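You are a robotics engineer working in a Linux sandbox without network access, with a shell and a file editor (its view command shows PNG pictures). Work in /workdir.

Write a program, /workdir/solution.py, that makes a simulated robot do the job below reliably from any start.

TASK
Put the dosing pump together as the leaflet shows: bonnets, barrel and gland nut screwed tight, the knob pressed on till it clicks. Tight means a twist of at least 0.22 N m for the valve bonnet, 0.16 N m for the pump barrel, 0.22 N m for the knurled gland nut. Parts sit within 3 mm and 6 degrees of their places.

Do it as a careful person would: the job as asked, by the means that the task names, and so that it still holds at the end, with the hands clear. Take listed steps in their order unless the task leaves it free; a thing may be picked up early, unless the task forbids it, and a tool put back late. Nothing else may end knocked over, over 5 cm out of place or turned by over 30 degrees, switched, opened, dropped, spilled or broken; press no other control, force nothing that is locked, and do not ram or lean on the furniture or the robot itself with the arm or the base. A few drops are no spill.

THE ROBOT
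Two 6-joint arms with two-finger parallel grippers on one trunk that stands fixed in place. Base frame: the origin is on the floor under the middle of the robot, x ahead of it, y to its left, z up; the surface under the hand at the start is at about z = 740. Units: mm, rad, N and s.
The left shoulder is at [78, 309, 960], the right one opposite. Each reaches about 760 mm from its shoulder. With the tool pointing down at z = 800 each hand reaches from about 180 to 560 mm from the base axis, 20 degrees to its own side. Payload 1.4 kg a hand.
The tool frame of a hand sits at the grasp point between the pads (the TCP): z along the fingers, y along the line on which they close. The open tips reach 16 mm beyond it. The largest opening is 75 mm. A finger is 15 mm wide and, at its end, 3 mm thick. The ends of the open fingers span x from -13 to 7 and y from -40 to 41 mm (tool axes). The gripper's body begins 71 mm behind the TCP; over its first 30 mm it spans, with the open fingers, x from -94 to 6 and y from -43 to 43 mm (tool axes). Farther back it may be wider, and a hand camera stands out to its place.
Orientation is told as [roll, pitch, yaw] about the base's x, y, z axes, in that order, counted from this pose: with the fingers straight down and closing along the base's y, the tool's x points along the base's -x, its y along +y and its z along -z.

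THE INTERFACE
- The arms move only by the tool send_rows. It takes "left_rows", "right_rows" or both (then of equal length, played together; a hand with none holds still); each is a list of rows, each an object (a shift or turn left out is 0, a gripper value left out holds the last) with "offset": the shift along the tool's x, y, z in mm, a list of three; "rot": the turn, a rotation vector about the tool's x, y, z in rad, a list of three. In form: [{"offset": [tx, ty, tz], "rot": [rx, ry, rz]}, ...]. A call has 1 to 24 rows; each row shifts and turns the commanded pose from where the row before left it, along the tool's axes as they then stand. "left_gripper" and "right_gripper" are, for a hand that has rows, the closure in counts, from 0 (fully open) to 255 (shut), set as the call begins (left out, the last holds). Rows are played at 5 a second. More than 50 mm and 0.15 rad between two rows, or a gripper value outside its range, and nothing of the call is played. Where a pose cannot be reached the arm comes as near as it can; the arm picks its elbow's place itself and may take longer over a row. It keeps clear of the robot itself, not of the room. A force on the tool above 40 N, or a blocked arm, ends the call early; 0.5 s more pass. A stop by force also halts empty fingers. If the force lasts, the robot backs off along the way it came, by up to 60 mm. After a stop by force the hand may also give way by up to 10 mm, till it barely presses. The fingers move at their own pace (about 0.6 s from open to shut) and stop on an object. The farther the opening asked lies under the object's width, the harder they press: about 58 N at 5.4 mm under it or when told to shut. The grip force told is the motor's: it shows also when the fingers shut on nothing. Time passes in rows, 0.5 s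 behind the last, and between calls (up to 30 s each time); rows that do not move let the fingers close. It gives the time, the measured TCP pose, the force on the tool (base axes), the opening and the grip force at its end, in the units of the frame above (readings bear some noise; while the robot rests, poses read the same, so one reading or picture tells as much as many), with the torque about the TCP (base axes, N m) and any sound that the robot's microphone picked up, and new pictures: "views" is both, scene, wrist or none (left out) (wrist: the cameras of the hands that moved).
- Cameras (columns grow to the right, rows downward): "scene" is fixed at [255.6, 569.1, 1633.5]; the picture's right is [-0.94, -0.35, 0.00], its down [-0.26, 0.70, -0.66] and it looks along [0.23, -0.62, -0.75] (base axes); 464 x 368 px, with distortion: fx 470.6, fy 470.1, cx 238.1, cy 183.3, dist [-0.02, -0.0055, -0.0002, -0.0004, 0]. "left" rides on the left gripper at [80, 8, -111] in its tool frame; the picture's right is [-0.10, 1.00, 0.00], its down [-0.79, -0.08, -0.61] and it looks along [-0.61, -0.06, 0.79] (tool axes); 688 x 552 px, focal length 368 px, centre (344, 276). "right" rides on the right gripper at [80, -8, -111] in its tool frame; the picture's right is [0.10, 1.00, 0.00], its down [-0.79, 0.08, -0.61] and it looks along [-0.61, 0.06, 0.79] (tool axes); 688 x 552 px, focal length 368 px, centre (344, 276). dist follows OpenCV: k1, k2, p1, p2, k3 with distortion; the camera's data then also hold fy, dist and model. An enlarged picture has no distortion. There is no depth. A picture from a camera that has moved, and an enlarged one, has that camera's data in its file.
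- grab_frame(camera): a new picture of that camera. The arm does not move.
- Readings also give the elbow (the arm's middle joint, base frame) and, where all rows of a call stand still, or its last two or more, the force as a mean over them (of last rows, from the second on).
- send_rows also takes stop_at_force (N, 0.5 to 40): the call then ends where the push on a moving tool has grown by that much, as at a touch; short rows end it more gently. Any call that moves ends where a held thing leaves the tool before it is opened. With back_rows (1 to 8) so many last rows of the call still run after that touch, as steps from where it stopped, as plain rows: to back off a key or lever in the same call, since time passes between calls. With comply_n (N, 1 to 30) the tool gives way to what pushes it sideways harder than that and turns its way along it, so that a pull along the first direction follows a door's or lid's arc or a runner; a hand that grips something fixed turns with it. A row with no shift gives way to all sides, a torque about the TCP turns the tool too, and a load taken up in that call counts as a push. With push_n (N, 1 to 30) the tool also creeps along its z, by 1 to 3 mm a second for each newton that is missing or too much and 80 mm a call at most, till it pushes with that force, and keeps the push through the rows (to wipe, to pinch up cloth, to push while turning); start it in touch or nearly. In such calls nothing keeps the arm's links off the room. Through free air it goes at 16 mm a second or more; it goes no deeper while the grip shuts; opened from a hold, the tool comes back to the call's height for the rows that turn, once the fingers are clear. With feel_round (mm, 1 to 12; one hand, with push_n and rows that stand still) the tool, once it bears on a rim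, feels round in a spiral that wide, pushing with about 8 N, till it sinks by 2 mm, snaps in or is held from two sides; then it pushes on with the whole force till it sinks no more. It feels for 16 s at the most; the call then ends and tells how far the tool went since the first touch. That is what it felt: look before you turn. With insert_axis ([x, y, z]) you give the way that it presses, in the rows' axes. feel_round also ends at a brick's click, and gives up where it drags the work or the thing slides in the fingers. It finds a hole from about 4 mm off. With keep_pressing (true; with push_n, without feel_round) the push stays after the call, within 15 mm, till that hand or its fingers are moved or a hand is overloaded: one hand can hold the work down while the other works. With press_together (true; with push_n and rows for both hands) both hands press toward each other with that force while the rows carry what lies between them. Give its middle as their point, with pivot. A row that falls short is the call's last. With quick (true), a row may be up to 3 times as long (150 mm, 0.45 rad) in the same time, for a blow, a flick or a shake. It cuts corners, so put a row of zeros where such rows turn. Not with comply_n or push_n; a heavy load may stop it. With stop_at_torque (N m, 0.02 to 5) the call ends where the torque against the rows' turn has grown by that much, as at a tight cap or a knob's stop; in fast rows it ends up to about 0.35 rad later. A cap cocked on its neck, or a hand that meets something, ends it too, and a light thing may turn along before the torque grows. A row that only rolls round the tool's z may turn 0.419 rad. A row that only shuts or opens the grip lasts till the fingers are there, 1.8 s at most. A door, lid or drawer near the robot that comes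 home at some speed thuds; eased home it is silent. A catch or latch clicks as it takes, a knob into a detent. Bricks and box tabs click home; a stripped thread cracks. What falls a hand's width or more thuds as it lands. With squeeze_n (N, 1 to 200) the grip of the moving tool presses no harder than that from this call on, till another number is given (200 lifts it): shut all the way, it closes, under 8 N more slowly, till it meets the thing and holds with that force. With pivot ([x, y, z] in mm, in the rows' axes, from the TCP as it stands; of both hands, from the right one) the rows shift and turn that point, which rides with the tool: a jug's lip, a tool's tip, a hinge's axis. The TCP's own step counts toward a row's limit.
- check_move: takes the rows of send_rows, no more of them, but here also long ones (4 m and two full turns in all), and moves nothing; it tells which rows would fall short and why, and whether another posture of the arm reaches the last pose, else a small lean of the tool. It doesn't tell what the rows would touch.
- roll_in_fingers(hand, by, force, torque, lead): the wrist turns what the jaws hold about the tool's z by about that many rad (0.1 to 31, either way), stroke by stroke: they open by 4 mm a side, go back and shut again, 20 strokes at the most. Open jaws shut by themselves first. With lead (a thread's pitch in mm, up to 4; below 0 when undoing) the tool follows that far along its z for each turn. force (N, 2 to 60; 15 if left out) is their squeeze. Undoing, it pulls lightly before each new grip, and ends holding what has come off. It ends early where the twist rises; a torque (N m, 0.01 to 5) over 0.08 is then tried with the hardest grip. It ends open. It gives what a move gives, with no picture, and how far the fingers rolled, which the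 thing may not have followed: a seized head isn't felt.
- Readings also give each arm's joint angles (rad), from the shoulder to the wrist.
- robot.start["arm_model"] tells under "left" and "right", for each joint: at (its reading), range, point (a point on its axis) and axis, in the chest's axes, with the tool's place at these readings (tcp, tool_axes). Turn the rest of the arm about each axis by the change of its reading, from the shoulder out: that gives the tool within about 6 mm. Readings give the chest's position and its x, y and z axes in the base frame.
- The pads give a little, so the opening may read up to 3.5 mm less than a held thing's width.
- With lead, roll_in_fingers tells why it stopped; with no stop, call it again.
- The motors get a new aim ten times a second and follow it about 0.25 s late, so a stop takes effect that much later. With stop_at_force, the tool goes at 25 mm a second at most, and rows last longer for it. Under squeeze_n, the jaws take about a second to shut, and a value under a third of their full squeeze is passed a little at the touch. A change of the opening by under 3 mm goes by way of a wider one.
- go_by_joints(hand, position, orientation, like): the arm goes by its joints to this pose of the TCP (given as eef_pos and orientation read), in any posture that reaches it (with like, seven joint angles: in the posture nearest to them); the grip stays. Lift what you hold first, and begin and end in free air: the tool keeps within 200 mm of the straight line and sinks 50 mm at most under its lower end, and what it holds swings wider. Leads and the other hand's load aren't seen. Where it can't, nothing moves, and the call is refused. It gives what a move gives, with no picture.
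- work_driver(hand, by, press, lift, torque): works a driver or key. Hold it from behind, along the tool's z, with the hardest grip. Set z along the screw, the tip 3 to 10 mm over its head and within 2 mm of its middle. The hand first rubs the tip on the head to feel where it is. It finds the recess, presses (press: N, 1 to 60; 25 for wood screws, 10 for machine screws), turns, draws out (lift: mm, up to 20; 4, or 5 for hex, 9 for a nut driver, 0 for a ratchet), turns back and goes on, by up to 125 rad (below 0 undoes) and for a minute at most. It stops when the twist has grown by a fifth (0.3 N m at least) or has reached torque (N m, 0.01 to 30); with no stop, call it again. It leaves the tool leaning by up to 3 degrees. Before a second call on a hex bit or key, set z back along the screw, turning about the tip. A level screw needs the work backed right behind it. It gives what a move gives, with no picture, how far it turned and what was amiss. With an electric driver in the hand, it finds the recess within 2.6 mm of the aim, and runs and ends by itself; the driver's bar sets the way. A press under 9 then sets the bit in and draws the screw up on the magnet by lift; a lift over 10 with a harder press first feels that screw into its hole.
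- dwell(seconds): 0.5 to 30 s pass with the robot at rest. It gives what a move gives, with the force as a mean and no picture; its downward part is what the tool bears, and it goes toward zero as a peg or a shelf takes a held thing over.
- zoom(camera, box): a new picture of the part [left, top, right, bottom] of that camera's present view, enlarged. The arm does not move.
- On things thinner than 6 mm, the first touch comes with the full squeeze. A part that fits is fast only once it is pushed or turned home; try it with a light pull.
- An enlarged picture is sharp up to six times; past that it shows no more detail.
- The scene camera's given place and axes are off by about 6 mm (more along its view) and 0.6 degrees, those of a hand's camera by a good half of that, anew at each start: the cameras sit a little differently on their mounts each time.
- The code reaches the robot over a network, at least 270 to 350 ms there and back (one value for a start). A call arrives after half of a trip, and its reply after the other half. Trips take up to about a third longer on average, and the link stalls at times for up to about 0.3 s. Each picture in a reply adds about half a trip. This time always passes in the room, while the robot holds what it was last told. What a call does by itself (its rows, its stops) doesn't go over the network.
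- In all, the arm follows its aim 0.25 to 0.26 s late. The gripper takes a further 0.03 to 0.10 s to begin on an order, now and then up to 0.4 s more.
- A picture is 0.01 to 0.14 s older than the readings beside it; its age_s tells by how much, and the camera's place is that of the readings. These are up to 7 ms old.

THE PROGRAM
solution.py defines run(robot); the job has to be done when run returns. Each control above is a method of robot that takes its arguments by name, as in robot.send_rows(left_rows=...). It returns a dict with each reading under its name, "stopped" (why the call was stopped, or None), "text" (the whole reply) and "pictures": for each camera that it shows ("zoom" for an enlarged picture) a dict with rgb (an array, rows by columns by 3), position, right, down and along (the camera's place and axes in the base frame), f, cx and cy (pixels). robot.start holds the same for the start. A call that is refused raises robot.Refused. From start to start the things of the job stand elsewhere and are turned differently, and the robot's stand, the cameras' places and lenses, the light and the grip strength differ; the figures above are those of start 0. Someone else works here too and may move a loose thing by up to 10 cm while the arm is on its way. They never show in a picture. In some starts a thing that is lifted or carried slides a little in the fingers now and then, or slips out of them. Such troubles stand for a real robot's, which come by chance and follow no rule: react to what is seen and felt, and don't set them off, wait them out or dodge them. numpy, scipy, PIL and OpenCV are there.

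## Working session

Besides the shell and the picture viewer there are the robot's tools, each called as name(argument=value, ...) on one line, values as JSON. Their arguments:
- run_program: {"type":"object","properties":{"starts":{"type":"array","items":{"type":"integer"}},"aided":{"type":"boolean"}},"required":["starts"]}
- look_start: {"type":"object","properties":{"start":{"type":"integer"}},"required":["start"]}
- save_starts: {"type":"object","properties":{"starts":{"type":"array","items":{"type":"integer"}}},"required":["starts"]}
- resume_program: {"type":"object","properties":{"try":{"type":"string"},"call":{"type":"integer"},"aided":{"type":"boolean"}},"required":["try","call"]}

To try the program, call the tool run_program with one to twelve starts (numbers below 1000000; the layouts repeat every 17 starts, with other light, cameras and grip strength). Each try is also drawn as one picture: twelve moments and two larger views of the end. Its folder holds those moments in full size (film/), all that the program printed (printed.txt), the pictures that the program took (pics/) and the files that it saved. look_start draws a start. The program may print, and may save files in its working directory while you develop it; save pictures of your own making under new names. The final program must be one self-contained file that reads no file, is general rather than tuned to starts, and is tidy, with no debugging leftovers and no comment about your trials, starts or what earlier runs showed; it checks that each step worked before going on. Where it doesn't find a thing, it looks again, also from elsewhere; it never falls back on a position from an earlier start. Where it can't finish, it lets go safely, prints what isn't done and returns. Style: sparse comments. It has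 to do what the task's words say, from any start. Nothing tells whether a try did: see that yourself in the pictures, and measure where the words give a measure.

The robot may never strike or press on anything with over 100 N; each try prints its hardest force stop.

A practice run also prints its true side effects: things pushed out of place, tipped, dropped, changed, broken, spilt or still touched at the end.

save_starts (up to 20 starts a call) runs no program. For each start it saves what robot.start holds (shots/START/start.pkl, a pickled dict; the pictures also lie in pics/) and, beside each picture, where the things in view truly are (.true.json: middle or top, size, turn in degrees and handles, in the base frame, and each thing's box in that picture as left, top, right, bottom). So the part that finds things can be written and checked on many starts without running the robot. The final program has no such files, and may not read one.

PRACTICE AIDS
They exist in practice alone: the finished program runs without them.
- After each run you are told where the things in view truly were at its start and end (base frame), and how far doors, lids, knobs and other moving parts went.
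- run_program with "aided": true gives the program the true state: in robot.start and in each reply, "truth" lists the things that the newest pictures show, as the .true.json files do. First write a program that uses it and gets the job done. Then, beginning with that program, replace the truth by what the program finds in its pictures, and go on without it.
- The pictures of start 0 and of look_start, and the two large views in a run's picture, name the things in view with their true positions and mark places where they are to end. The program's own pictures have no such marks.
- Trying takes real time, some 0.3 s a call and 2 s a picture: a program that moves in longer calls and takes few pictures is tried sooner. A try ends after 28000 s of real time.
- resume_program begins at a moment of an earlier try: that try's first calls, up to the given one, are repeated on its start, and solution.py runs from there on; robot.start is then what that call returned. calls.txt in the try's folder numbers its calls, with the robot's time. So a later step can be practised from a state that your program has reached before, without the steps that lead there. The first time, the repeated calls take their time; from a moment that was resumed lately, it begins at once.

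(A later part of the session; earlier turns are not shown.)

```bash
cd /workdir && cat src/job.py | sed -n 1,420p
```

```text
# Survey poses: distance and bearing from the shoulder, height, lean, turn of the heading.
SURVEY = [(320, 45, 960, 0, -10), (455, 40, 1000, 24, 0), (455, 8, 1000, 24, 0), (455, -24, 1000, 24, 0),
          (320, -42, 960, 0, 10), (300, -5, 960, 0, 0)]
FLAT = np.array([[np.cos(a), np.sin(a), 0] for a in np.arange(12) * np.pi / 12])


def cheapest(options):
    return min(options, key=lambda option: option[0], default=(np.inf,))


class Cell:
    """Both arms over the table: moving about and looking."""

    def __init__(self, robot):
        self.scene = Scene()
        self.arms = [Arm(robot, self.scene, hand) for hand in ("right", "left")]
        self.parked, self.sweeps = set(), 0

    @property
    def carrier(self):
        return next((arm for arm in self.arms if arm.load is not None), None)

    def solids(self, *but):
        return [solid for solid in self.scene.things + self.scene.boxes if solid not in but]

    def go(self, arm, T, **options):
        for other in self.arms:
            if other is not arm:
                self.park(other)
        self.parked.discard(arm)
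        arm.follow(route(arm, T, self.solids(), options.get("opening", round(arm.width))), **options)

    def park(self, arm):
        if arm not in self.parked:
            arm.follow(route(arm, pose(attitude(arm.side * 1.1, .1), [200, 570 * arm.side, 990]), self.solids(), 40))
            self.parked.add(arm)

    def look_from(self, arm, T):
        self.go(arm, T, still=4, views="wrist", **{"opening": 75} if arm.load is None else {})
        picture = arm.reply["pictures"][arm.hand]
        if arm.rig.finger_mount is arm.rig.told_mount and arm.load is None:
            arm.find_fingers()
        return arm.develop(picture)

    def sweep(self):
        """Arms and poses that show the whole table, from other places each time."""
        swing, self.sweeps = (0, 13, -9)[self.sweeps % 3], self.sweeps + 1
        for arm in self.arms:
            for distance, angle, height, lean, turn in SURVEY:
                a = rad(angle + swing) * arm.side
                place = np.r_[arm.chain.base + distance * np.array([np.cos(a), np.sin(a)]), height]
                yield arm, pose(attitude(a + rad(turn) * arm.side, rad(lean)), place)

    def viewpoints(self, place, pitch, turns):
        """Arms and poses that show a place from about that far off the vertical, from each of these sides."""
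        for turn in turns:
            options = []
            for arm in [self.carrier] if self.carrier else self.arms:
                heading = bearing(place[:2] - arm.chain.base) + turn
                for more, distance in product(rad([0, 10, 20, 30, 40]), (230, 280, 330)):
                    R = attitude(heading, pitch + more - rad(16 if arm.load is None else 8))
                    T = pose(R, place - distance * attitude(heading, pitch + more)[:, 2] - R @ arm.rig.mount[:3, 3])
                    cost = strain(arm, T)[1] + 3 * crowding(T, outline(arm, 75), self.solids()) + 3 * more + distance / 300
                    cost += .8 * (arm in self.parked) + 3 * screened(T @ arm.rig.mount, place, self.solids())
                    options.append((cost, arm, T))
            if np.isfinite(cheapest(options)[0]):
                yield cheapest(options)[1:]

    def survey(self):
        looks = []
        while self.scene.pump is None:
            if self.sweeps == 3:
                raise Trouble("the pump's body can't be found")
            looks = [self.look_from(arm, T) for arm, T in self.sweep()]
            self.scene.make_sense(looks)
        for place in self.scene.glints(looks):
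            if len(self.scene.of("spring")) < 2:
                self.seek_spring(place)

    def coil_at(self, place, axes, turn):
        """The spring near a place, if there is one, and the line of sight to it."""
        for arm, T in islice(self.viewpoints(place, rad(12), (turn, turn / 2, -turn)), 1):
            self.observe(arm, self.look_from(arm, T))
            look = arm.close_up(place[None], 30)
            C, hint = look.camera, Thing(World(), SHAPES["spring"], place, UP, None, 1)
            middle, clear = apply(inv(C), place), self.scene.unhidden(look, hint, -8)
            sight = fit_coil(look.view, middle, axes @ C[:3, :3], 14, lambda P: clear(P - middle))
            sight = fit_coil(look.view, sight.middle, sight.axis, 2, lambda P: clear(P - middle))
            log("spring?", place, sight.score, apply(C, sight.middle), C[:3, :3] @ sight.axis)
            if sight.score > LEAST["spring"] and all(norm(apply(C, sight.middle) - t.middle) > 10 for t in self.scene.things):
                return self.scene.settle(look, sight), C[:3, :3] @ unit(sight.middle)
        return None, None

    def seek_spring(self, place, turn=0):
        """A coil looks the same when mirrored along the line of sight: one that seems to lie gets a second look."""
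        if any(norm(level(spring.middle - place)) < 12 for spring in self.scene.of("spring")):
            return None
        spring, ray = self.coil_at(place, np.vstack([UP, FLAT]), turn)
        if spring is not None and spring.axis is not UP:
            self.scene.forget(spring)
            axes = np.array([spring.axis, spring.axis - 2 * ray * (ray @ spring.axis)])
            second = self.coil_at(spring.middle.copy(), axes, turn + np.copysign(1, spring.middle[1]))[0]
            if second is not None:
                return second
            self.scene.things.append(spring)
        return spring

    def spot(self, arm, look, kind, anyhow, near=None):
        """Add a part that the picture shows where nothing is known to be, if an enlarged picture bears it out."""
        shape, C = SHAPES[kind], look.camera
        sights = self.scene.strays(look, shape, anyhow)
        for sight in [s for s in sights if near is None or norm(apply(C, s.middle) - near) < 130][:3]:
            close = arm.close_up(apply(C, part_points(shape, sight.middle, sight.axis)), 10)
            for density, slack in ((2, 2), (3, .5)):
                sight = close.view.reduced(sight.middle[2], density).refine(shape, sight.middle, sight.axis, slack, .1)
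            log("stray?", kind, sight.score, quality(close.view.reduced(sight.middle[2], 1.2), sight), apply(C, sight.middle), C[:3, :3] @ sight.axis)
            if sight.score > LEAST.get(kind, .5) + .03:
                return self.scene.settle(close, sight)

    def search(self, kind, near=None):
        """Look for a loose part, first round a place and then all over the table; tells whether it is found."""
        log("SEARCH", kind, near)
        round_it = () if near is None else self.viewpoints(np.r_[near[:2], TABLE + 10], rad(10), (0, .8, -.8))
        for k, (arm, T) in enumerate(chain(round_it, self.sweep())):
            look = self.look_from(arm, T)
            self.observe(arm, look)
            if kind == "spring":
                found = any(self.seek_spring(place, .4 * (k % 3 - 1)) for place in self.scene.glints([look])[:3])
            else:
                found = self.spot(arm, look, kind, False) or self.spot(arm, look, kind, True)
            if found:
                return True
        return False

    def observe(self, arm, look, strained=False):
        """Update the scene and the pose of the load from a picture, and follow parts that someone has moved."""
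        if strained:
            look.spread = Rig.STRAINED
        look.shows_load = arm.load is not None and self.check_load(arm, look)
        self.scene.track(look)
        for thing in [] if strained else list(self.scene.things):
            if thing.loose and thing.kind != "spring" and not look.shows(thing) and self.scene.in_plain_view(look, thing):
                if self.spot(arm, look, thing.kind, False, thing.middle):
                    log("MOVED", thing.kind, thing.middle, self.scene.things[-1].middle)
                    self.scene.forget(thing)

    def check_load(self, arm, look):
        """Correct the load's pose in the fingers, also when it has slid; tells whether it is seen."""
        shape, middle, axis = arm.load
        M, view = arm.rig.mount, look.view

        def fit(middle, axis, slack):
            middle, axis = apply(inv(M), middle), axis @ M[:3, :3]
            if shape.kind == "spring":
                return fit_coil(view, middle, axis, 1.5 * slack)
            sight = view.reduced(140, 2).refine(shape, middle, axis, slack, depth=.02)
            return view.reduced(140, 5).refine(shape, sight.middle, sight.axis, .4, depth=.02)

        sight, least = fit(middle, axis, 2.5), LEAST.get(shape.kind, .5)
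        if sight.score < least + .1 and shape.kind != "spring":
            slides = np.stack(np.meshgrid(np.arange(-10, 10.1), 0, np.arange(-6, 14.1)), -1).reshape(-1, 3)
            guesses = []
            for angle in rad(np.arange(-45, 46, 5)):
                R = rot([0, angle, 0])
                places = PINCH + R @ (middle - PINCH) + slides
                values = merit(shape, view.reduced(140, 1.3).scores(shape, apply(inv(M), places), R @ axis @ M[:3, :3], 120))
                guesses.append((.06 * abs(angle) - values.max(), places[values.argmax()], R @ axis))
            slid = fit(*cheapest(guesses)[1:], 1.5)
            sight = slid if slid.score > max(sight.score, least) + .05 else sight
        R, ray = block_diag(M[:3, :3], M[:3, :3]), np.r_[sight.middle, 0, 0, 0]
        miss = np.r_[apply(M, sight.middle) - middle, M[:3, :3] @ sight.axis - axis]
        doubt = R @ (sight.covariance + .02 ** 2 * np.outer(ray, ray)) @ R.T
        log("   load", shape.kind, sight.score, miss[:3], np.degrees(miss[3:]))
        if sight.score > least:
            prior, down = np.diag(np.r_[.8, .3, .8, .03, .01, .03] ** 2), np.r_[arm.pose[2, :3], 0, 0, 0]
            if miss @ np.linalg.solve(prior + doubt, miss) > 20:
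                prior = np.diag(np.r_[2, .3, 2, .15, .01, .15] ** 2) + 4 ** 2 * np.outer(down, down)
                log("   SLID")
            change = prior @ np.linalg.solve(prior + doubt, miss)
            arm.load = Load(shape, middle + change[:3], unit(axis + change[3:]))
        view.hide(shape, apply(inv(M), arm.load.middle), arm.load.axis @ M[:3, :3])
        return sight.score > least

    def inspect(self, arm, thing=None):
        """Look at a thing and at the load, enlarged if the last picture doesn't show them; gives the picture used."""
        look, points = arm.glance(), []
        self.observe(arm, look)
        if thing in self.scene.things and not look.shows(thing):
            points.append(part_points(thing.shape, thing.middle, thing.axis))
        if arm.load is not None and not look.shows_load:
            points.append(apply(arm.pose, part_points(*arm.load)))
        if points:
            look = arm.close_up(np.vstack(points), 12)
            self.observe(arm, look)
        return look

    def hover(self, arm, T, thing=None, **options):
        """Come slowly down to a pose over a thing and look; the way further down is then rehearsed."""
        arm.tilt = arm.lean_in(T)
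        self.go(arm, arm.tipped(shifted(T, RUN_UP * UP), 2 * arm.tilt), still=0, **options)
        arm.follow(arm.line(arm.tipped(T, arm.tilt)), 2, 1, still=3, views="wrist")
        return self.inspect(arm, thing)

    def back_off(self):
        """Rise clear of wherever a step went wrong."""
        for arm in self.arms:
            if arm not in self.parked:
                if arm.load is None:
                    arm.send(still=3, opening=min(75, round(arm.width) + 12))
                for _ in range(8):
                    if clearances(arm.pose, outline(arm, round(arm.width)), self.solids()).min() > 14:
                        break
                    T = arm.rig.tool(raised(arm, arm.q, arm.pose[2, 3] + 20, 0), arm.sense)
                    arm.follow(arm.line(T), 7, 5, still=0)


Hold = namedtuple("Hold", "cost arm load heading tilt")
SPOTS = np.array([[x, y, TABLE] for x in range(220, 460, 15) for y in range(-420, 421, 15)])


def headroom(shape, tilt=0):
    """How far the fingers rise to be well above a part that they were round."""
    return (shape.height - GRIP[shape.kind][0] if abs(np.sin(tilt)) < .5 else shape.radius) + 22


class Handling(Cell):
    """Taking parts and setting them down."""

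    def __init__(self, robot):
        super().__init__(robot)
        self.used = []

    def round_about(self, thing):
        """The solids other than a part itself and what it sits on."""
        return self.solids(*[t for t in self.scene.things if t is thing or not t.loose and norm(level(t.middle - thing.middle)) < 10])

    def holds(self, thing, solids):
        """All ways in which an arm can take a part; those that were tried in vain cost more."""
        shape, (tips, width) = thing.shape, GRIP[thing.kind]
        axes = [thing.axis] + [-thing.axis] * (thing.kind in ("spring", "ring"))
        ways = [(bearing(axis * side), side * np.arccos(axis[2])) for axis in axes for side in (1, -1)]
        if abs(thing.axis[2]) > .97:
            ways = [(None, np.pi * (thing.axis[2] < 0))]
        for arm, (heading, tilt) in product(self.arms, ways):
            outward = bearing(thing.middle[:2] - arm.chain.base)
            turns = TURNS if heading is None else np.array([(heading - outward + np.pi) % (2 * np.pi) - np.pi])
            for lean in LEANS if tilt else LEANS[LEANS > -.2]:
                load = held(shape, lean, tips, tilt)
                cost, best = best_heading(arm, load, thing.middle, headroom(shape, tilt), [width + 14], solids, tilt, turns)
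                cost += sum(arm is old.arm and shape is old.load.shape and load.axis @ old.load.axis > .99 for old in self.used[:-1])
                if np.isfinite(cost):
                    yield Hold(cost + .3 * (arm in self.parked) + .5 * abs(lean - rad(15)), arm, load, best, tilt)

    def best_hold(self, holds, middle, rise, solids, care=1, tilt=0, turns=TURNS):
        """The hold that also suits setting the part down at a place, with the cost of both."""
        best = np.inf, None
        for hold in sorted(holds, key=lambda hold: hold.cost):
            lean = (slant(hold.load) - tilt + np.pi) % (2 * np.pi) - np.pi
            cost = hold.cost + care * ramp(abs(lean), rad(30), rad(60)) ** 2
            if cost < best[0] and -.8 < lean < 1.4:
                width = GRIP[hold.load.shape.kind][1] + 9
                cost += best_heading(hold.arm, hold.load, middle, rise, [width], solids, tilt, turns)[0]
                best = cheapest([best, (cost, hold)])
        return best

    def free_spots(self, shape, solids):
        """Places on the mat with room round them, those in front of the pump first."""
        room = np.min([solid.distance(SPOTS + 5 * UP) for solid in solids], 0) - shape.radius
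        value = np.minimum(room, 55) - .1 * norm(SPOTS - [310, self.scene.pump[1, 3] / 2, TABLE], axis=1)
        fit = (room > 22) & self.scene.in_workspace(SPOTS, -20)
        return SPOTS[peaks(SPOTS, np.where(fit, value, -np.inf), 70, 6, -np.inf)]

    def settings(self, holds, solids, upright):
        """Ways to set a part down on the table: the cost, the hold, the place of its middle, its tilt and headings."""
        shape = holds[0].load.shape
        ways = [(4 * (shape.kind == "poppet"), 0, TURNS)]
        if not upright:
            ways += [(2, TIPPING[shape.kind], TURNS)] if shape.kind in TIPPING else []
            ways += [(0, side * LYING.get(shape.kind, np.pi / 2), TURNS[[k]]) for k in (23, 17, 29, 10, 36, 2, 44) for side in (1, -1)]
        for spot, (extra, tilt, turns) in product(self.free_spots(shape, solids), ways):
            middle = spot + shape.rest(tilt) * UP
            cost, hold = self.best_hold(holds, middle, HOVER, solids, 1, tilt, turns)
            if np.isfinite(cost):
                yield cost + extra, hold, middle, tilt, turns

    def take(self, thing, hold):
        _, arm, load, heading, tilt = hold
        width = GRIP[thing.kind][1]
        self.used.append(hold)
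        log("take", thing.kind, thing.middle, hold.cost, arm.hand, np.degrees([slant(load), heading, tilt]))
        above = shifted(carrying(load, thing.middle, heading, tilt), headroom(thing.shape, tilt) * UP)
        look = self.hover(arm, above, thing, opening=width + 14, squeeze_n=200)
        if thing not in self.scene.things:
            raise Trouble(f"the {thing.kind} was moved")
        if not look.shows(thing) and self.scene.in_plain_view(look, thing):
            self.scene.forget(thing)
            raise Lost(thing.kind, thing.middle, "isn't where it was")
        if abs(thing.axis[2]) < .97:
            heading = bearing(thing.axis * np.sign(thing.axis[:2] @ [np.cos(heading), np.sin(heading)]))
        T = carrying(load, thing.middle, heading, tilt)
        if headroom(thing.shape, tilt) > 45:
            arm.carry_on([shifted(T, 14 * UP)], 4, still=2)
        for _ in range(2):
            arm.carry_on([T], 3, still=3)
            log("  down", arm.pose[:3, 3] - T[:3, 3])
            if not 2.5 < norm(arm.pose[:3, 3] - T[:3, 3]) < 8:
                break
        if norm(arm.pose[:3, 3] - T[:3, 3]) > 4.5:
            raise Trouble(f"the fingers don't get round the {thing.kind}")
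        arm.send(still=5, opening=0)
        log("  shut", arm.width, arm.reply[arm.hand + "_finger_force"])
        T, under = arm.pose, [t for t in self.solids(thing) if t not in self.round_about(thing)]
        self.scene.forget(thing)
        if abs(arm.width - width + 1) > 4:
            raise Lost(thing.kind, thing.middle, "didn't come between the fingers")
        axis = thing.axis @ T[:3, :3]
        arm.load = Load(thing.shape, apply(inv(T), thing.middle) * [1, 0, 1], unit(axis * [1, 0, 1]) * np.sign(axis @ load.axis))
        rise = max([25] + [t.top + HOVER - thing.bottom[2] for t in under])
        arm.follow(arm.line(shifted(T, rise * UP)), 8, 4)

    def lower(self, arm, goal, rise, solids, within, tilt=0, turns=TURNS):
        """Bring the load down; `goal` gives the place of its middle for each height left. Returns how far off it ends."""
        shape, middle, axis = arm.load
        cost, heading = best_heading(arm, arm.load, goal(0), rise, [round(arm.width) + 9], solids, tilt, turns)
        if np.isinf(cost):
            raise Misheld(f"the {shape.kind} is held so that it can't get to its place")

        def at(height):
            T = carrying(arm.load, goal(height), heading, tilt)
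            return arm.tipped(T, arm.tilt * max(0, 1 + (height - rise) / min(rise, RUN_UP)))

        def aside():
            return norm(level(apply(arm.pose, arm.foot) - apply(at(rise), arm.foot)))

        self.hover(arm, carrying(arm.load, goal(rise), heading, tilt))
        log("  hover", apply(arm.pose, arm.foot) - apply(at(rise), arm.foot), np.degrees([heading, slant(arm.load)]))
        if norm(arm.load.axis - axis) > .12 or norm(arm.load.middle - middle) > 7:
            raise Trouble(f"the {shape.kind} has slid in the fingers")
        trims = []
        for attempt in range(5):
            trims.append(arm.trim)
            if attempt or aside() > 2.5 * within:
                sense = arm.sense
                arm.follow(arm.line(at(rise + 12)), 8, 4, still=0)
                arm.sense = sense
            arm.carry_on([at(rise - 4), at(rise - 10)], 1.7, np.mean(trims[-3:], 0), still=3)
            log("  gate", apply(arm.pose, arm.foot) - apply(at(rise - 10), arm.foot), np.degrees(arm.trim - np.mean(trims, 0)))
            if aside() < within * (1 + attempt / 5):
                break
        else:
            raise Misheld(f"the {shape.kind} doesn't come over its place")
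        heights = [height for height in (rise - RUN_UP, 14) if 0 < height <= rise - RUN_UP]
        arm.carry_on([at(height) for height in heights + [-1.5]], 1.7 + rise / 60, still=3)
        log("  reading", apply(arm.pose, arm.load.middle) - goal(0))
        return apply(arm.pose, arm.load.middle) - goal(0)

    def let_go(self, arm, tilt=0):
        """Relax the joints, open the fingers, rise and take a picture."""
        shape, arm.load = arm.load.shape, None
        arm.send([arm.q], still=1)
        arm.send(still=3, opening=GRIP[shape.kind][1] + 9)
        arm.follow(arm.line(shifted(arm.pose, headroom(shape, tilt) * UP)), 8, 4, still=4, views="wrist")

    def set_down(self, arm, middle, tilt, turns):
        shape = arm.load.shape
        middle = middle + level(self.lower(arm, lambda height: middle + height * UP, HOVER, self.solids(), 4, tilt, turns))
        if abs(tilt) < .6:
            thing = self.scene.thing(shape, np.r_[middle[:2], TABLE + shape.height / 2], UP, TABLE, 1.5 + 8 * tilt)
        else:
            thing = self.scene.thing(shape, middle, arm.pose[:3, :3] @ arm.load.axis, None, 2)
        self.scene.things.append(thing)
        self.let_go(arm, tilt)
        look = self.inspect(arm, thing)
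        log("  set down", shape.kind, look.shows(thing), thing.middle - middle, truth(arm, shape.kind, middle))

    def put_away(self, arm):
        """Set the load down wherever that is easiest."""
        for upright in (True, False):
            way = cheapest(self.settings([Hold(0, arm, arm.load, 0, 0)], self.solids(), upright))
            if np.isfinite(way[0]):
                return self.set_down(arm, *way[2:])
        raise Trouble(f"there is no place to set the {arm.load.shape.kind} down")


# Height of each part's bottom in the finished pump, and the part whose axis it is centred on.
PLACES = {"seat": (787.5, "port"), "poppet": (791, "seat"), "spring": (814, "poppet"), "bonnet": (783.3, "seat"),
          "ring": (794, "boss"), "barrel": (783.3, "ring"), "piston": (801.5, "barrel"), "bush": (856.3, "barrel"),
          "nut": (850.3, "barrel"), "knob": (896, "piston")}
# How far a part still goes down as it is screwed or pressed.
TRAVEL = {"bonnet": 8, "barrel": 8, "nut": 8, "knob": 5}
# Screwed parts: where the fingertips end, the width there, the twist asked for.
THREADS = {"bonnet": (7, 42, .22), "barrel": (42, 40, .16), "nut": (6, 50, .22)}
PITCH, ROD = 4, 898.5


class Assembly(Handling):
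    """The leaflet's steps; a step is a kind of part and the port or boss that it belongs on."""

    def __init__(self, robot):
        super().__init__(robot)
        self.fitted, self.done, self.reachable, self.missing, self.unsure = {}, set(), [], [], False

    def sites(self, kind):
        return self.scene.of("port" if COUNT[kind] == 2 else "boss")

    def to_do(self):
        return [(kind, site) for kind in PLACES for site in self.sites(kind) if (kind, site) not in self.done]

    def stack(self, site):
        return [site] + [thing for (_, under), thing in self.fitted.items() if under is site]

    def goal(self, kind, site, height=0):
        """Where a part's middle is, so far above its rest; the bush starts on the rod, which may lean."""
        bottom, under = PLACES[kind]
        base = self.fitted.get((under, site), site).middle
        if kind == "bush":
            base = base + ramp(height, 14, 44) * (self.fitted.get(("piston", site), site).middle - base)
        return np.r_[base[:2], bottom + TRAVEL.get(kind, 0) + SHAPES[kind].height / 2 + height]
```

```bash
cd /workdir && cat src/job.py | sed -n 420,700p
```

```text
        return np.r_[base[:2], bottom + TRAVEL.get(kind, 0) + SHAPES[kind].height / 2 + height]

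    def rise(self, kind, site):
        return max(thing.top for thing in self.stack(site)) + HOVER + SHAPES[kind].height / 2 - self.goal(kind, site)[2]

    def direct(self, holds, kind, site, *but):
        return self.best_hold(holds, self.goal(kind, site), self.rise(kind, site), self.solids(*but, *self.stack(site)), 8)

    def relay(self, thing, holds, site):
        """The cheapest way by a free spot on the table: its cost, the first hold and how the part is set down."""
        solids, best = self.solids(thing), (np.inf,)
        for cost, hold, middle, tilt, turns in self.settings(holds, solids, thing.axis is UP) if holds else []:
            if cost + 1 < best[0]:
                turned = rot((bearing(middle[:2] - hold.arm.chain.base) + turns[0]) * UP)
                axis = UP if abs(tilt) < .6 else turned @ [np.sin(tilt), 0, np.cos(tilt)]
                there = Thing(World(), thing.shape, middle, axis, None, 1)
                rest = min(self.direct(self.holds(there, solids), thing.kind, site, thing)[0], 40 - 5 * axis[0])
                best = cheapest([best, (cost + rest, hold, middle, tilt, turns)])
                if best[0] < cheapest(holds).cost + (1.5 if thing.axis is UP else 9):
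                    break
        return best

    def shift(self, thing, way):
        _, hold, *setting = way
        self.take(thing, hold)
        self.set_down(hold.arm, *setting)

    def fetch(self, kind, site):
        """Take a part in a way that suits its place, moving it to a better spot first if need be."""
        others = [port for port in self.sites(kind) if port is not site and (kind, port) not in self.fitted]
        for _ in range(5):
            if not self.scene.loose(kind) and not self.search(kind):
                raise Trouble(f"a {kind} can't be found")
            thing = min(self.scene.loose(kind), key=lambda t: norm(t.middle - site.middle) - sum(norm(t.middle - p.middle) for p in others))
            holds = list(self.holds(thing, self.round_about(thing)))
            cost, hold = self.direct(holds, kind, site, thing)
            way = self.relay(thing, holds, site) if cost > 3 else (np.inf,)
            log("fetch", kind, cost, way[0], len(holds))
            if np.isfinite(cost) and cost < way[0] + 2:
                return self.take(thing, hold)
            if np.isinf(way[0]):
                self.scene.forget(thing)
                raise Lost(kind, thing.middle, "can't be reached")
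            self.shift(thing, way)
        raise Trouble(f"the {kind} can't be held as it has to go in")

    def clear_the_way(self):
        """Move the parts that the growing pump would shield while they can still be reached."""
        coming, gone = [], []
        for kind in PLACES:
            for thing in self.scene.loose(kind) if coming else []:
                if thing not in self.reachable and thing in self.scene.things:
                    self.reachable.append(thing)
                    later = self.solids(thing, *gone) + coming
                    if not any(hold.cost < 4 for hold in self.holds(thing, later)):
                        holds = list(self.holds(thing, self.solids(thing)))
                        log("shielded", kind, cheapest(holds)[0], cheapest(self.holds(thing, later))[0])
                        if cheapest(holds)[0] < cheapest(self.holds(thing, later))[0] - 2:
                            way = self.relay(thing, holds, self.sites(kind)[0])
                            if np.isfinite(way[0]):
                                self.shift(thing, way)
            gone += self.scene.loose(kind)
            coming += [Thing(World(), SHAPES[kind], self.goal(kind, site), UP, None, 1)
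                       for site in self.sites(kind) if (kind, site) not in self.fitted]

    def expect(self, kind, site, down=0):
        """Take a part to be on the pump, so far below its rest; of the piston only the top of its rod shows."""
        if (kind, site) in self.fitted:
            self.scene.forget(self.fitted[kind, site])
        middle = self.goal(kind, site) - down * UP
        if kind == "piston":
            spread = 2 if ("bush", site) in self.fitted else 5
            thing = self.scene.thing(SHAPES["rod"], np.r_[middle[:2], ROD], UP, ROD - SHAPES["rod"].height / 2, spread)
        else:
            thing = self.scene.thing(SHAPES[kind], middle, UP, None, 2)
        thing.loose, self.fitted[kind, site] = False, thing
        self.scene.things.append(thing)
        return thing

    def sits(self, kind, site, down=0, arm=None):
        """Whether a part is in its place, by the arm's last picture or from other sides; None if it isn't seen at all."""
        thing, seen = self.expect(kind, site, down), None
        place = thing.middle.copy()
        for arm, T in chain([(arm, None)] * (arm is not None), self.viewpoints(place, rad(30), (0, .7, -.7))):
            if T is not None:
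                self.look_from(arm, T)
            look = self.inspect(arm, thing)
            log("  sits?", kind, look.shows(thing), thing.middle - place, look.shows(thing) and np.degrees(look.tilt(thing)), truth(arm, kind, place))
            if look.shows(thing):
                seen = bool(kind == "piston" or norm(thing.middle - place) < 3 and look.tilt(thing) < rad(9))
                if seen:
                    break
        return seen

    def check(self, kind, site, arm=None):
        """Make sure that a part rests in its place; if it doesn't, it counts as loose again."""
        seen = self.sits(kind, site, 0, arm)
        if not seen:
            thing = self.fitted.pop((kind, site))
            self.done.discard((kind, site))
            if seen is None:
                self.scene.forget(thing)
                raise Lost(kind, thing.middle, "isn't on the pump")
            thing.loose = True
            raise Trouble(f"the {kind} doesn't sit right")

    def insert(self, kind, site):
        arm, solids = self.carrier, self.solids(*self.stack(site))
        arm.clicked = False
        left = self.lower(arm, lambda height: self.goal(kind, site, height), self.rise(kind, site), solids, 1.4)
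        if kind == "knob":
            return self.press(arm, site)
        if 2.5 < left[2] < 7:
            arm.push(2.5)
            log("  pushed", apply(arm.pose, arm.load.middle) - self.goal(kind, site), arm.reply[arm.hand + "_ft_force"])
            arm.push(0)
        if 2 < left[2] < 12:
            look = arm.look()
            self.observe(arm, look, True)
            left = apply(look.camera @ inv(arm.rig.mount), arm.load.middle) - self.goal(kind, site)
        log("  seen", left, arm.reply[arm.hand + "_ft_force"], truth(arm, kind, site.middle))
        if left[2] > {"ring": 3.5, "piston": 12}.get(kind, 4.5) or norm(left[:2]) > 6:
            raise Trouble(f"the {kind} doesn't go in")
        self.expect(kind, site)
        self.let_go(arm)
        self.check(kind, site, arm)

    def press(self, arm, site):
        """Press the knob on, harder and harder till it clicks."""
        for force in (4, 8, 12, 16, 20, 24):
            left = apply(arm.pose, arm.load.middle) - self.goal("knob", site)
            log("  press", force, left, arm.reply[arm.hand + "_ft_force"], arm.clicked, truth(arm, "knob"))
            if arm.clicked or norm(left[:2]) > 6 or left[2] < -14:
                break
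            with suppress(Stopped):
                arm.push(force)
        arm.push(0)
        if not arm.clicked and apply(arm.pose, arm.load.middle)[2] > self.goal("knob", site)[2] - 1:
            raise Trouble("the knob doesn't go on")
        thing = self.expect("knob", site, TRAVEL["knob"])
        self.let_go(arm)
        if not self.sits("knob", site, TRAVEL["knob"], arm) and not arm.clicked:
            self.scene.forget(self.fitted.pop(("knob", site)))
            raise Lost("knob", thing.middle, "didn't click")

    def screw(self, kind, site):
        thing, (tips, width, twist) = self.fitted[kind, site], THREADS[kind]
        solids, rise, options = self.solids(*self.stack(site)), self.rise(kind, site) - tips + 7, []
        for arm, lean in product(self.arms, LEANS[LEANS >= 0]):
            load = held(thing.shape, lean, tips)
            first, last, entry = widest_stroke(arm, load, self.goal(kind, site) - 4 * UP, rise, width + 12, solids)
            options.append((last - first + .5 * lean + .3 * (arm in self.parked), arm, load, first, last, entry))
        _, arm, load, first, last, entry = cheapest(options)
        log("screw", kind, arm.hand, np.degrees([slant(load), first, last, entry]))
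        if first - last < .3:
            raise Trouble(f"there is no room to turn the {kind}")
        self.hover(arm, carrying(load, thing.middle + rise * UP, entry), thing, opening=width + 12, squeeze_n=30)
        start, heading, tight = (thing.middle + np.r_[site.middle[:2], thing.middle[2]]) / 2, entry, False
        arm.carry_on([carrying(load, start, heading)], 4)
        middle, turned = start, 0
        while not tight and turned < 5.5 * np.pi:
            arm.follow(arm.rig.joints(carrying(load, middle, np.linspace(heading, first, 60)))[0], 35, 4, still=2)
            arm.send(still=6, opening=0)
            log("  shut", arm.width, arm.reply[arm.hand + "_finger_force"], apply(arm.pose, load.middle) - middle)
            angle, tight = self.stroke(arm, middle, first - last, twist)
            heading, turned = first - angle, turned + angle
            middle = np.r_[start[:2], max(start[2] - turned * PITCH / 2 / np.pi, self.goal(kind, site)[2] - TRAVEL[kind])]
            self.expect(kind, site, self.goal(kind, site)[2] - middle[2])
            arm.send(still=3, opening=width + 12)
        arm.follow(arm.rig.joints(carrying(load, middle, np.linspace(heading, entry, 60)))[0], 35, 4, still=0)
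        arm.follow(arm.line(carrying(load, middle + rise * UP, entry)), 8, 4, still=4, views="wrist")
        arm.command = None
        log("  screwed", np.degrees(turned), tight)
        home = self.sits(kind, site, TRAVEL[kind], arm) or turned > 3.7 * np.pi
        if not (tight and home):
            raise Trouble(f"the {kind} doesn't come tight in its place")

    def stroke(self, arm, middle, angle, twist):
        """Swing the shut hand clockwise round a part; gives how far it came and whether the part is tight."""
        start, aim = arm.pose, 0

        def swing(angles, **options):
            R = rot(np.multiply.outer(-angles, UP))
            sink = np.multiply.outer(1.5 + angles * PITCH / 2 / np.pi, UP)
            T = pose(R @ start[:3, :3], middle + R @ (start[:3, 3] - middle) - sink)
            with suppress(Stopped):
                arm.send(arm.lead(arm.rig.joints(T)[0]), **options)
            came = angles[-1] - rotvec(arm.pose[:3, :3] @ T[-1, :3, :3].T)[2]
            log("   turn", np.degrees([angles[-1], came]), arm.pose[:3, 3] - T[-1, :3, 3], arm.reply[arm.hand + "_ft_force"], arm.reply[arm.hand + "_wrist_torque"])
            return came, arm.reply[arm.hand + "_wrist_torque"][2]

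        while aim < angle - .01:
            angles = np.minimum(aim + rad(4) * np.arange(1, 23), angle)
            came, torque = swing(np.unique(angles), still=0, stop_at_torque=twist + .08)
            aim = angles[-1]
            if arm.reply["stopped"] or torque > twist:
                for aim in came + rad(np.arange(1.5, 7.6)):
                    came, torque = swing(np.array([aim]), still=2)
                    if torque > twist + .17:
                        return came, True
        return came, False

    def audit(self):
        """After a mishap at the pump, look whether the parts that lie open on it are still in their places."""
        for (kind, site), thing in list(self.fitted.items()):
            if thing is self.stack(site)[-1] and kind not in TRAVEL:
                self.check(kind, site)
        self.unsure = False

    def advance(self, kind, site, regrip):
        """Do a step, from whatever state an earlier try of it has left."""
        if self.carrier and (regrip or self.missing or self.carrier.load.shape.kind != kind):
            self.put_away(self.carrier)
        while self.missing:
            self.search(*self.missing.pop())
        if self.unsure:
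            self.audit()
        if (kind, site) not in self.fitted and not self.carrier and len(self.scene.of(kind)) < COUNT[kind]:
            with suppress(Trouble):
                self.check(kind, site)
        if (kind, site) not in self.fitted:
            if ("piston", site) in self.fitted:
                self.sits("piston", site)
            if not self.carrier:
                self.clear_the_way()
                self.fetch(kind, site)
            self.unsure = True
            self.insert(kind, site)
        if kind in THREADS:
            self.screw(kind, site)
        self.unsure = False
        self.done.add((kind, site))

    def assemble(self):
        self.survey()
        self.missing = [(kind, None) for kind in PLACES for _ in range(COUNT[kind] - len(self.scene.of(kind)))]
        log([(t.kind, t.middle.round().tolist()) for t in self.scene.things])
        checkpoint(self)
        self.work()

    def work(self):
        failures, trouble = Counter(), None
        while self.to_do():
            step = self.to_do()[0]
            try:
                if trouble:
                    self.back_off()
                self.advance(*step, isinstance(trouble, Misheld) or failures[step] % 3 == 0)
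                trouble, self.used = None, []
                checkpoint(self)
            except (Trouble, self.arms[0].robot.Refused) as mishap:
                log("TROUBLE", mishap)
                checkpoint(self)
                trouble = mishap
                failures[step] += 1
                if isinstance(trouble, Lost):
                    self.missing.append((trouble.kind, trouble.place))
                if failures[step] > 9:
                    raise

    def withdraw(self):
        """Set down what is held, and take the hands clear."""
        for action in (self.back_off, lambda: self.carrier and self.put_away(self.carrier), self.back_off,
                       *[partial(self.park, arm) for arm in self.arms]):
            with suppress(Trouble, self.arms[0].robot.Refused):
                action()
```

```bash
cd /workdir && cat src/arm.py src/plan.py
```

```text
# How far each joint trails its command while it moves.
FRICTION = rad([.37, 1.2, .7, .72, .68, .62])
STIFFNESS = np.array([75, 75, 75, 10, 10, 10])
WEIGHT = {"bonnet": 1.75, "barrel": 1.75, "nut": 1.75, "piston": 1.4}
ROW_SHIFT, ROW_TURN = 48, 0.145


class Trouble(Exception):
    """A step didn't work out."""


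class Stopped(Trouble):
    """The robot ended a move early."""


class Misheld(Trouble):
    """The load has to be set down and taken anew."""


class Lost(Trouble):
    """A part isn't where it should be; it was last known at `place`."""

    def __init__(self, kind, place, why):
        super().__init__(f"the {kind} {why}")
        self.kind, self.place = kind, place


def steps_between(A, B, shift, turn):
    angle = rotvec(A[:3, :3].T @ B[:3, :3])
    n = int(np.ceil(max(norm(B[:3, 3] - A[:3, 3]) / shift, norm(angle) / turn, 1e-6)))
    t = np.arange(1, n + 1)[:, None] / n
    return pose(A[:3, :3] @ rot(t * angle), A[:3, 3] + t * (B[:3, 3] - A[:3, 3]))


class Arm:
    def __init__(self, robot, world, hand):
        self.robot, self.world, self.hand = robot, world, hand
        self.rig = Rig(world, robot.start, hand)
        self.chain, self.side = self.rig.chain, 1 if hand == "left" else -1
        self.load, self.tilt, self.clicked = None, np.zeros(3), False
        self.sense, self.command, self.table = np.zeros(6), None, np.array([80., 108, 139])
        self.note(robot.start)

    def note(self, reply):
        self.reply, self.q = reply, self.chain.ik(read_pose(reply, self.hand))[0]
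        self.width = reply[self.hand + "_gripper_width"]
        self.clicked |= any(line.startswith("heard") and ("snap" in line or "click" in line) for line in reply.get("text", "").split("\n"))

    @property
    def pose(self):
        return self.rig.tool(self.q, self.sense)

    def anchor(self):
        """Rows are steps from the commanded pose; a move by the joints makes that pose known."""
        T = shifted(self.chain.fk(self.q), 2 * UP)
        angles = Rotation.from_matrix(T[:3, :3] @ DOWN).as_euler("xyz")
        self.command = self.chain.fk(self.q)
        with suppress(self.robot.Refused):
            self.note(self.robot.go_by_joints(hand=self.hand, position=T[:3, 3].tolist(), orientation=angles.tolist(),
                                              like=self.reply[self.hand + "_joint angles"]))
            self.command = T

    def send(self, commands=(), still=1, opening=None, **options):
        """Play commanded joint angles, one to a row."""
        if self.command is None and len(commands):
            self.anchor()
        rows = []
        low, high = self.chain.range.T
        for goal in self.chain.fk(np.clip(np.reshape(commands, (-1, 6)), low + .01, high - .01)):
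            for T in steps_between(self.command, goal, ROW_SHIFT, ROW_TURN):
                step = inv(self.command) @ T
                rows.append({"offset": step[:3, 3].tolist(), "rot": rotvec(step[:3, :3]).tolist()})
                self.command = T
        rows += [{}] * still
        if opening is not None:
            options[self.hand + "_gripper"] = int(round(255 * (1 - np.clip(opening / 75, 0, 1))))
        views = options.pop("views", "none")
        for part in np.array_split(np.arange(len(rows)), [*range(len(rows) % 24 or 24, len(rows), 24)]):
            last = part[-1] == len(rows) - 1
            self.note(self.robot.send_rows(**{self.hand + "_rows": [rows[i] for i in part]}, **options,
                                           views=views if last else "none"))
            stopped = self.reply["stopped"] or "out of reach" in self.reply["text"]
            if stopped:
                log("STOP", self.reply["text"].split("\n")[0], self.reply["stopped"])
                self.command = self.chain.fk(self.q) if "is now the measured one" in self.reply["text"] else None
            if self.load is not None and (self.width < 4 or "left the tool" in str(stopped)):
                load, self.load = self.load, None
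                raise Lost(load.shape.kind, apply(self.pose, load.middle), "fell from the fingers")
            if stopped:
                raise Stopped(f"the {self.hand} arm was stopped: {self.reply['stopped'] or 'out of reach'}")

    def lag(self, q):
        """How far the joints trail their commands, from friction and under the load's weight."""
        if self.load is None:
            return self.sense * FRICTION
        return self.sense * FRICTION - WEIGHT.get(self.load.shape.kind, 0) * self.rig.levers(q, self.load.middle) / STIFFNESS

    def lead(self, path, play=rad(.08)):
        """Commands that draw the joints along a path in spite of their lag."""
        commands, before = [], self.q
        for q in path:
            self.sense = np.clip(self.sense + (q - before) / play, -1, 1)
            commands.append(q + self.lag(q))
            before = q
        return np.array(commands)

    def push(self, force):
        """Press the load straight down, by commanding the soft joints beyond where they stand."""
        goal = self.q + self.sense * FRICTION + force * self.rig.levers(self.q, self.load.middle) / STIFFNESS
        self.send(np.linspace(self.q + self.lag(self.q) + self.trim, goal, 5)[1:], still=3)

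    def paced(self, path, speed, final):
        """A joint path in steps of `speed` mm to a row that shorten to `final` at its end."""
        path = np.vstack([self.q, path])
        T = self.chain.fk(path)
        turns = norm(rotvec(T[:-1, :3, :3].transpose(0, 2, 1) @ T[1:, :3, :3]), axis=1)
        way = np.r_[0, np.cumsum(np.maximum(norm(np.diff(T[:, :3, 3], axis=0), axis=1), 300 * turns) + 1e-6)]
        left, step = [0], final
        while left[-1] < way[-1]:
            left.append(left[-1] + step)
            step = min(speed, 1.6 * step, max(speed / 3, (way[-1] - left[-1]) / 2))
        marks = way[-1] * (1 - np.array(left[-2::-1]) / left[-1])
        return np.stack([np.interp(marks, way, joint) for joint in path.T], 1)

    def follow(self, path, speed=40, final=4, **options):
        self.send(self.lead(self.paced(path, speed, final)), **options)

    @property
    def trim(self):
        """By how much the joints trail their commands more than was expected."""
        return np.zeros(6) if self.command is None else self.chain.ik(self.command)[0] - self.q - self.lag(self.q)

    @property
    def foot(self):
        return PINCH if self.load is None else self.load.middle - self.load.axis * self.load.shape.height / 2

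    def tipped(self, T, tilt):
        R, foot = rot(tilt), apply(T, self.foot)
        return pose(R @ T[:3, :3], foot + R @ (T[:3, 3] - foot))

    def lean_in(self, T):
        """A small tilt that, dying out on the way down from a pose, keeps every joint moving: none then sticks."""
        tilts = np.stack(np.meshgrid(*[rad([-2.5, 0, 2.5])] * 3), -1).reshape(-1, 3)
        end = self.rig.joints(shifted(T, -RUN_UP * UP))[0]
        plain, moves = end - self.rig.joints(T)[0], end - self.rig.joints(self.tipped(T, tilts))[0]
        against = np.abs(plain) * (plain * moves < 0)
        return tilts[((np.abs(moves) / [.4, 1, .8, 1, 1, 1]).min(1) - 3 * against.sum(1)).argmax()]

    def carry_on(self, goals, speed, trim=None, **options):
        """Go on through true poses with the trim that the joints need now, or needed on such a way before."""
        trim = self.trim if trim is None else trim
        path = np.vstack([self.line(goal, start) for start, goal in zip([self.pose] + goals, goals)])
        self.send(self.lead(self.paced(path, speed, 1), rad(.3)) + trim, **options)

    def line(self, T, start=None):
        """Joint angles along the straight way to a true pose."""
        return self.rig.joints(steps_between(self.pose if start is None else start, T, 3, .02), self.sense)[0]

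    def look(self, box=None):
        """A picture from the hand camera at rest; with a box, an enlarged part of it."""
        if box is None:
            picture = self.robot.grab_frame(camera=self.hand)["pictures"][self.hand]
        else:
            picture = self.robot.zoom(camera=self.hand, box=[int(n) for n in box])["pictures"]["zoom"]
        return self.develop(picture)

    def develop(self, picture):
        pixels = picture["rgb"][::4, ::4].reshape(-1, 3).astype(float)
        blue = pixels[(pixels[:, 2] > 1.35 * pixels[:, 0]) & (pixels[:, 2] > 60)]
        if len(blue) > .1 * len(pixels):
            self.table = np.median(blue, 0)
        view = View(picture["rgb"], picture["f"], np.array([picture["cx"], picture["cy"]]) - .5,
                    np.ones(picture["rgb"].shape[:2], np.uint8), self.table)
        view.free &= mask_fingers(view, inv(self.rig.mount), self.width, 1.2)
        q = self.chain.ik(camera_pose(picture) @ inv(self.rig.told_mount))[0]
        return Look(self.rig, q, self.sense.copy(), view)

    def glance(self):
        """The picture that came with the last move."""
        return self.develop(self.reply["pictures"][self.hand])

    def close_up(self, points, margin=8):
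        """An enlarged picture of these points of the world."""
        lens = self.robot.start["pictures"][self.hand]
        h, w = lens["rgb"].shape[:2]
        P = apply(inv(self.pose @ self.rig.mount), points)
        uv = P[:, :2] / P[:, 2:] * lens["f"] + [lens["cx"], lens["cy"]]
        half = np.ptp(uv, axis=0) / 2 + margin * lens["f"] / P[:, 2].min()
        half = np.array([w, h]) * np.clip((half / [w, h]).max(), 1 / 12, .5)
        middle = np.clip((uv.min(0) + uv.max(0)) / 2, half, [w, h] - half)
        return self.look(np.round(np.r_[middle - half, middle + half]))

    def find_fingers(self):
        """Place the camera on the hand by what it shows of the open fingers."""
        view = self.close_up(apply(self.pose, finger_edges(self.width)[0]), 14).view
        view.free[2:-2, 2:-2] = 1
        tool, score = fit_fingers(view, inv(self.rig.told_mount), 75)
        if score > .6:
            self.rig.finger_mount = inv(tool)
        return score > .6


# Where the fingertips end above a part's bottom, and the width between the pads there.
GRIP = {"seat": (10, 28), "poppet": (15, 19), "spring": (4, 14), "ring": (1.8, 39), "bush": (8.5, 38), "bonnet": (29, 30),
        "barrel": (42, 40), "nut": (14, 50), "piston": (68, 12), "knob": (7, 26)}
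# The tilt from which a part still falls back on its bottom, and the tilt with which it lies on its side.
TIPPING = {"seat": .25, "spring": .3, "ring": .5, "bush": .4, "bonnet": .3, "barrel": .28, "nut": .4, "piston": .14, "knob": .35}
LYING = {"bonnet": 1.8, "barrel": 1.66, "piston": 1.69}
PINCH, RUN_UP, HOVER = np.array([0, 0, 9.0]), 20, 15
TURNS, LEANS = rad(np.arange(-115, 116, 5.)), rad(np.r_[-40, -37, -34, -30:50:5, 49:58:2, 60, 65])
Load = namedtuple("Load", "shape middle axis")


def box_points(low, high, step):
    grid = np.stack(np.meshgrid(*[np.linspace(a, b, int((b - a) / step) + 2) for a, b in zip(low, high)]), -1).reshape(-1, 3)
    return grid[((grid == low) | (grid == high)).any(1)]


BODY = np.vstack([box_points([-92, -44, -100], [6, 44, -64], 14), box_points([-80, -40, -200], [-8, 40, -100], 25),
                  box_points([0, -6, -140], [64, 6, -124], 16), box_points([68, -22, -136], [100, 22, -108], 14)])


@lru_cache
def hand_points(width):
    """Points on the hand, in the tool's frame."""
    points = []
    for z in (15, 11, 6, 0, -7, -14, -22, -30, -40, -52, -62):
        near, far, thick = (np.interp(-z, -FINGER[:, 0], FINGER[:, k]) for k in (1, 2, 3))
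        points += [(x, side * (width / 2 + y), z) for x in np.linspace(near, far, 3 + int(z < 0) + int(z < -25))
                   for y in (0, thick) for side in (1, -1)]
    return np.vstack([points, BODY])


def part_points(shape, middle, axis):
    x, a = unit(np.cross(axis, [.3, .5, .2])), np.arange(10)[:, None] * np.pi / 5
    circle = np.cos(a) * x + np.sin(a) * np.cross(axis, x)
    return np.vstack([middle + (z - shape.height / 2) * axis + r * circle for r, z in shape.hull])


def outline(arm, opening):
    """Points on the hand and on its load."""
    return np.vstack([hand_points(opening)] + ([] if arm.load is None else [part_points(*arm.load)]))


def screened(C, place, solids):
    """Whether another part is in the line of sight from each of these cameras to a place."""
    line = place + np.linspace(.05, .8, 30)[:, None] * (C[..., None, :3, 3] - place)
    near = [solid for solid in solids if isinstance(solid, Thing) and 10 < norm(level(solid.middle - place)) < 200]
    return np.any([solid.distance(line).min(-1) < 2 for solid in near], 0)


def clearances(T, points, solids):
    """The gaps at each tool pose between the points and the table and each solid; more is asked far from the tips."""
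    P, extra = apply(T, points), .07 * np.clip(norm((points - PINCH)[:, ::2], axis=1) - 8, 0, 80)
    gaps = [(P[..., 2] - TABLE - extra).min(-1)]
    for solid in solids:
        near = np.abs(P - solid.middle).max(-1) < solid.size + 30
        if near.any():
            gap = np.full(near.shape, 99.)
            gap[near] = solid.distance(P[near])
            gaps.append((gap - extra).min(-1))
    return np.array(gaps)


def crowding(T, points, solids):
    gaps = clearances(T, points, solids)
    return np.where(gaps > 0, np.maximum(4 / (gaps.clip(0) + .7) - .25, 0), np.inf).sum(0)


def strain(arm, T):
    """The joint angles for tool poses, and a cost that grows toward the arm's limits and is infinite past them."""
    q, stretch = arm.rig.joints(T)
    low, high = arm.chain.range.T
    true = q + np.maximum(arm.rig.bend(q, 0), 0)
    room = np.degrees(np.minimum(q - low, high - true).min(-1))
    stretch = np.maximum(stretch, np.cos((q[..., 2] - arm.chain.zero[2]) / 2))
    near = np.minimum(norm(apply(T, [90, 0, -120])[..., :2] - arm.chain.base, axis=-1), norm(T[..., :2, 3] - arm.chain.base, axis=-1) - 60)
    chest = np.minimum(apply(T, [90, 0, -120])[..., 0], T[..., 0, 3])
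    cost = 3 * ramp(stretch, .9, .995) ** 2 + 2 * ramp(room, 10, 1.5) ** 2 + 2 * ramp(near, 230, 170) + ramp(abs(q[..., 4] - np.pi / 2), .3, 1.3)
    return q, np.where((room > 1.5) & (stretch < .995) & (near > 170) & (chest > 110), cost, np.inf)


def held(shape, lean, tips, tilt=0):
    """A part between the fingers when they lean so far and it is tilted so far; their tips end `tips` above its bottom."""
    def reach(slant):
        slant = min(abs(slant), 1.2)
        return 6 * np.cos(slant) + 5.8 * np.sin(slant)

    axis, vertical = attitude(0, lean + tilt)[2], attitude(0, lean)[2]
    middle = (shape.height / 2 - tips - reach(lean + tilt)) * axis
    return Load(shape, PINCH + middle - max(0, middle @ vertical + reach(lean) + 1.8 - shape.rest(tilt)) * vertical, axis)


def slant(load):
    """The lean of the fingers at which the load is upright."""
    return np.arctan2(-load.axis[0], -load.axis[2])


def carrying(load, middle, heading, tilt=0):
    """Tool poses that hold a load with its middle there and its top tilted so far toward the heading."""
    forward = unit(np.cross([0, 1, 0], load.axis))
    R = rot(np.multiply.outer(heading, UP)) @ rot([0, tilt, 0]) @ np.array([forward, np.cross(load.axis, forward), load.axis])
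    return pose(R, middle - R @ load.middle)


def bearing(v):
    return np.arctan2(v[1], v[0])


def effort(arm, T, rise, widths, solids):
    """The cost of coming down to each tool pose from `rise` above it."""
    cost = np.max([strain(arm, shifted(T, height * UP))[1] for height in (0, rise, rise + RUN_UP)], 0)
    ok = np.isfinite(cost)
    if ok.any():
        points = np.vstack([hand_points(width) for width in widths])
        cost[ok] += np.max([crowding(shifted(T[ok], height * UP), points, solids) for height in (0, 10, rise)], 0)
    return cost


def best_heading(arm, load, middle, rise, widths, solids, tilt=0, turns=TURNS):
    """The cheapest heading to come down on a place, and its cost."""
    headings = bearing(middle[:2] - arm.chain.base) + turns
    T = carrying(load, middle, headings, tilt)
    cost = effort(arm, T, rise, widths, solids) + .1 * np.abs(np.sin(turns))
    cost += 1.2 * screened(shifted(T @ arm.rig.mount, rise * UP), middle, solids)
    return cost.min(), headings[cost.argmin()]


def widest_stroke(arm, load, middle, rise, width, solids):
    """The headings between which the hand can swing furthest round a part."""
    headings = bearing(middle[:2] - arm.chain.base) + TURNS
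    T = carrying(load, middle, headings)
    ok = strain(arm, T)[1] < 1.6
    if ok.any():
        ok[ok] = crowding(T[ok], hand_points(width), solids) < 1.6
    runs = np.flatnonzero(np.diff(np.r_[0, ok, 0])).reshape(-1, 2)
    low, high = max(runs, key=np.ptp, default=(0, 1))
    entry = effort(arm, T[low:high], rise, [width], solids) + .1 * np.arange(high - low)[::-1]
    return (headings[high - 1], headings[low], headings[low + entry.argmin()]) if np.isfinite(entry.min()) else (0, 0, 0)


def route(arm, goal, solids, opening):
    """A joint path to a tool pose, clear of the solids and as low as can be."""
    ends, points = np.array([arm.q, arm.rig.joints(goal)[0]]), np.vstack([hand_points(round(arm.width)), outline(arm, opening)])
    best, widest = None, -np.inf
    for height, pull in [(height, pull) for pull in (0, 70, 150) for height in (0, 800, 830, 860, 890, 920, 950, 990)]:
        vias = [ends[0], raised(arm, ends[0], height, pull), raised(arm, ends[1], height, pull), ends[1]]
        path = np.vstack([np.linspace(a, b, int(norm(b - a) / .02) + 2) for a, b in zip(vias, vias[1:])])
        T = arm.rig.tool(path)
        gaps = clearances(T, points, solids).min(0)
        wanted = np.min([np.full(len(T), 16)] + [min(gaps[k], 16) - 1.5 + .15 * norm(T[:, :3, 3] - T[k, :3, 3], axis=1) for k in (0, -1)], 0)
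        spare = (gaps - wanted).min() - 30 * np.isinf(strain(arm, T[5:-5])[1]).mean() if len(T) > 10 else (gaps - wanted).min()
        if spare > widest:
            best, widest = path, spare
        if spare > -.5:
            break
    if widest < -12:
        raise Trouble(f"the {arm.hand} hand finds no free way")
    return best


def raised(arm, q, height, pull):
    """The posture lifted to a height and drawn toward the shoulder, leaning more where the arm needs it."""
    T = arm.rig.tool(q)
    out = unit(np.r_[T[:2, 3] - arm.chain.base, 0])
    pull = min(pull, max(0, norm(T[:2, 3] - arm.chain.base) - 330))
    place = T[:3, 3] + max(0, height - T[2, 3]) * UP - pull * out
    if norm(place - T[:3, 3]) < 1:
        return q
    options, cost = strain(arm, pose(rot(np.multiply.outer(rad(np.arange(0, 40, 3.)), np.cross(out, UP))) @ T[:3, :3], place))
    return options[(cost + .15 * np.arange(len(cost))).argmin()] if np.isfinite(cost).any() else q
```

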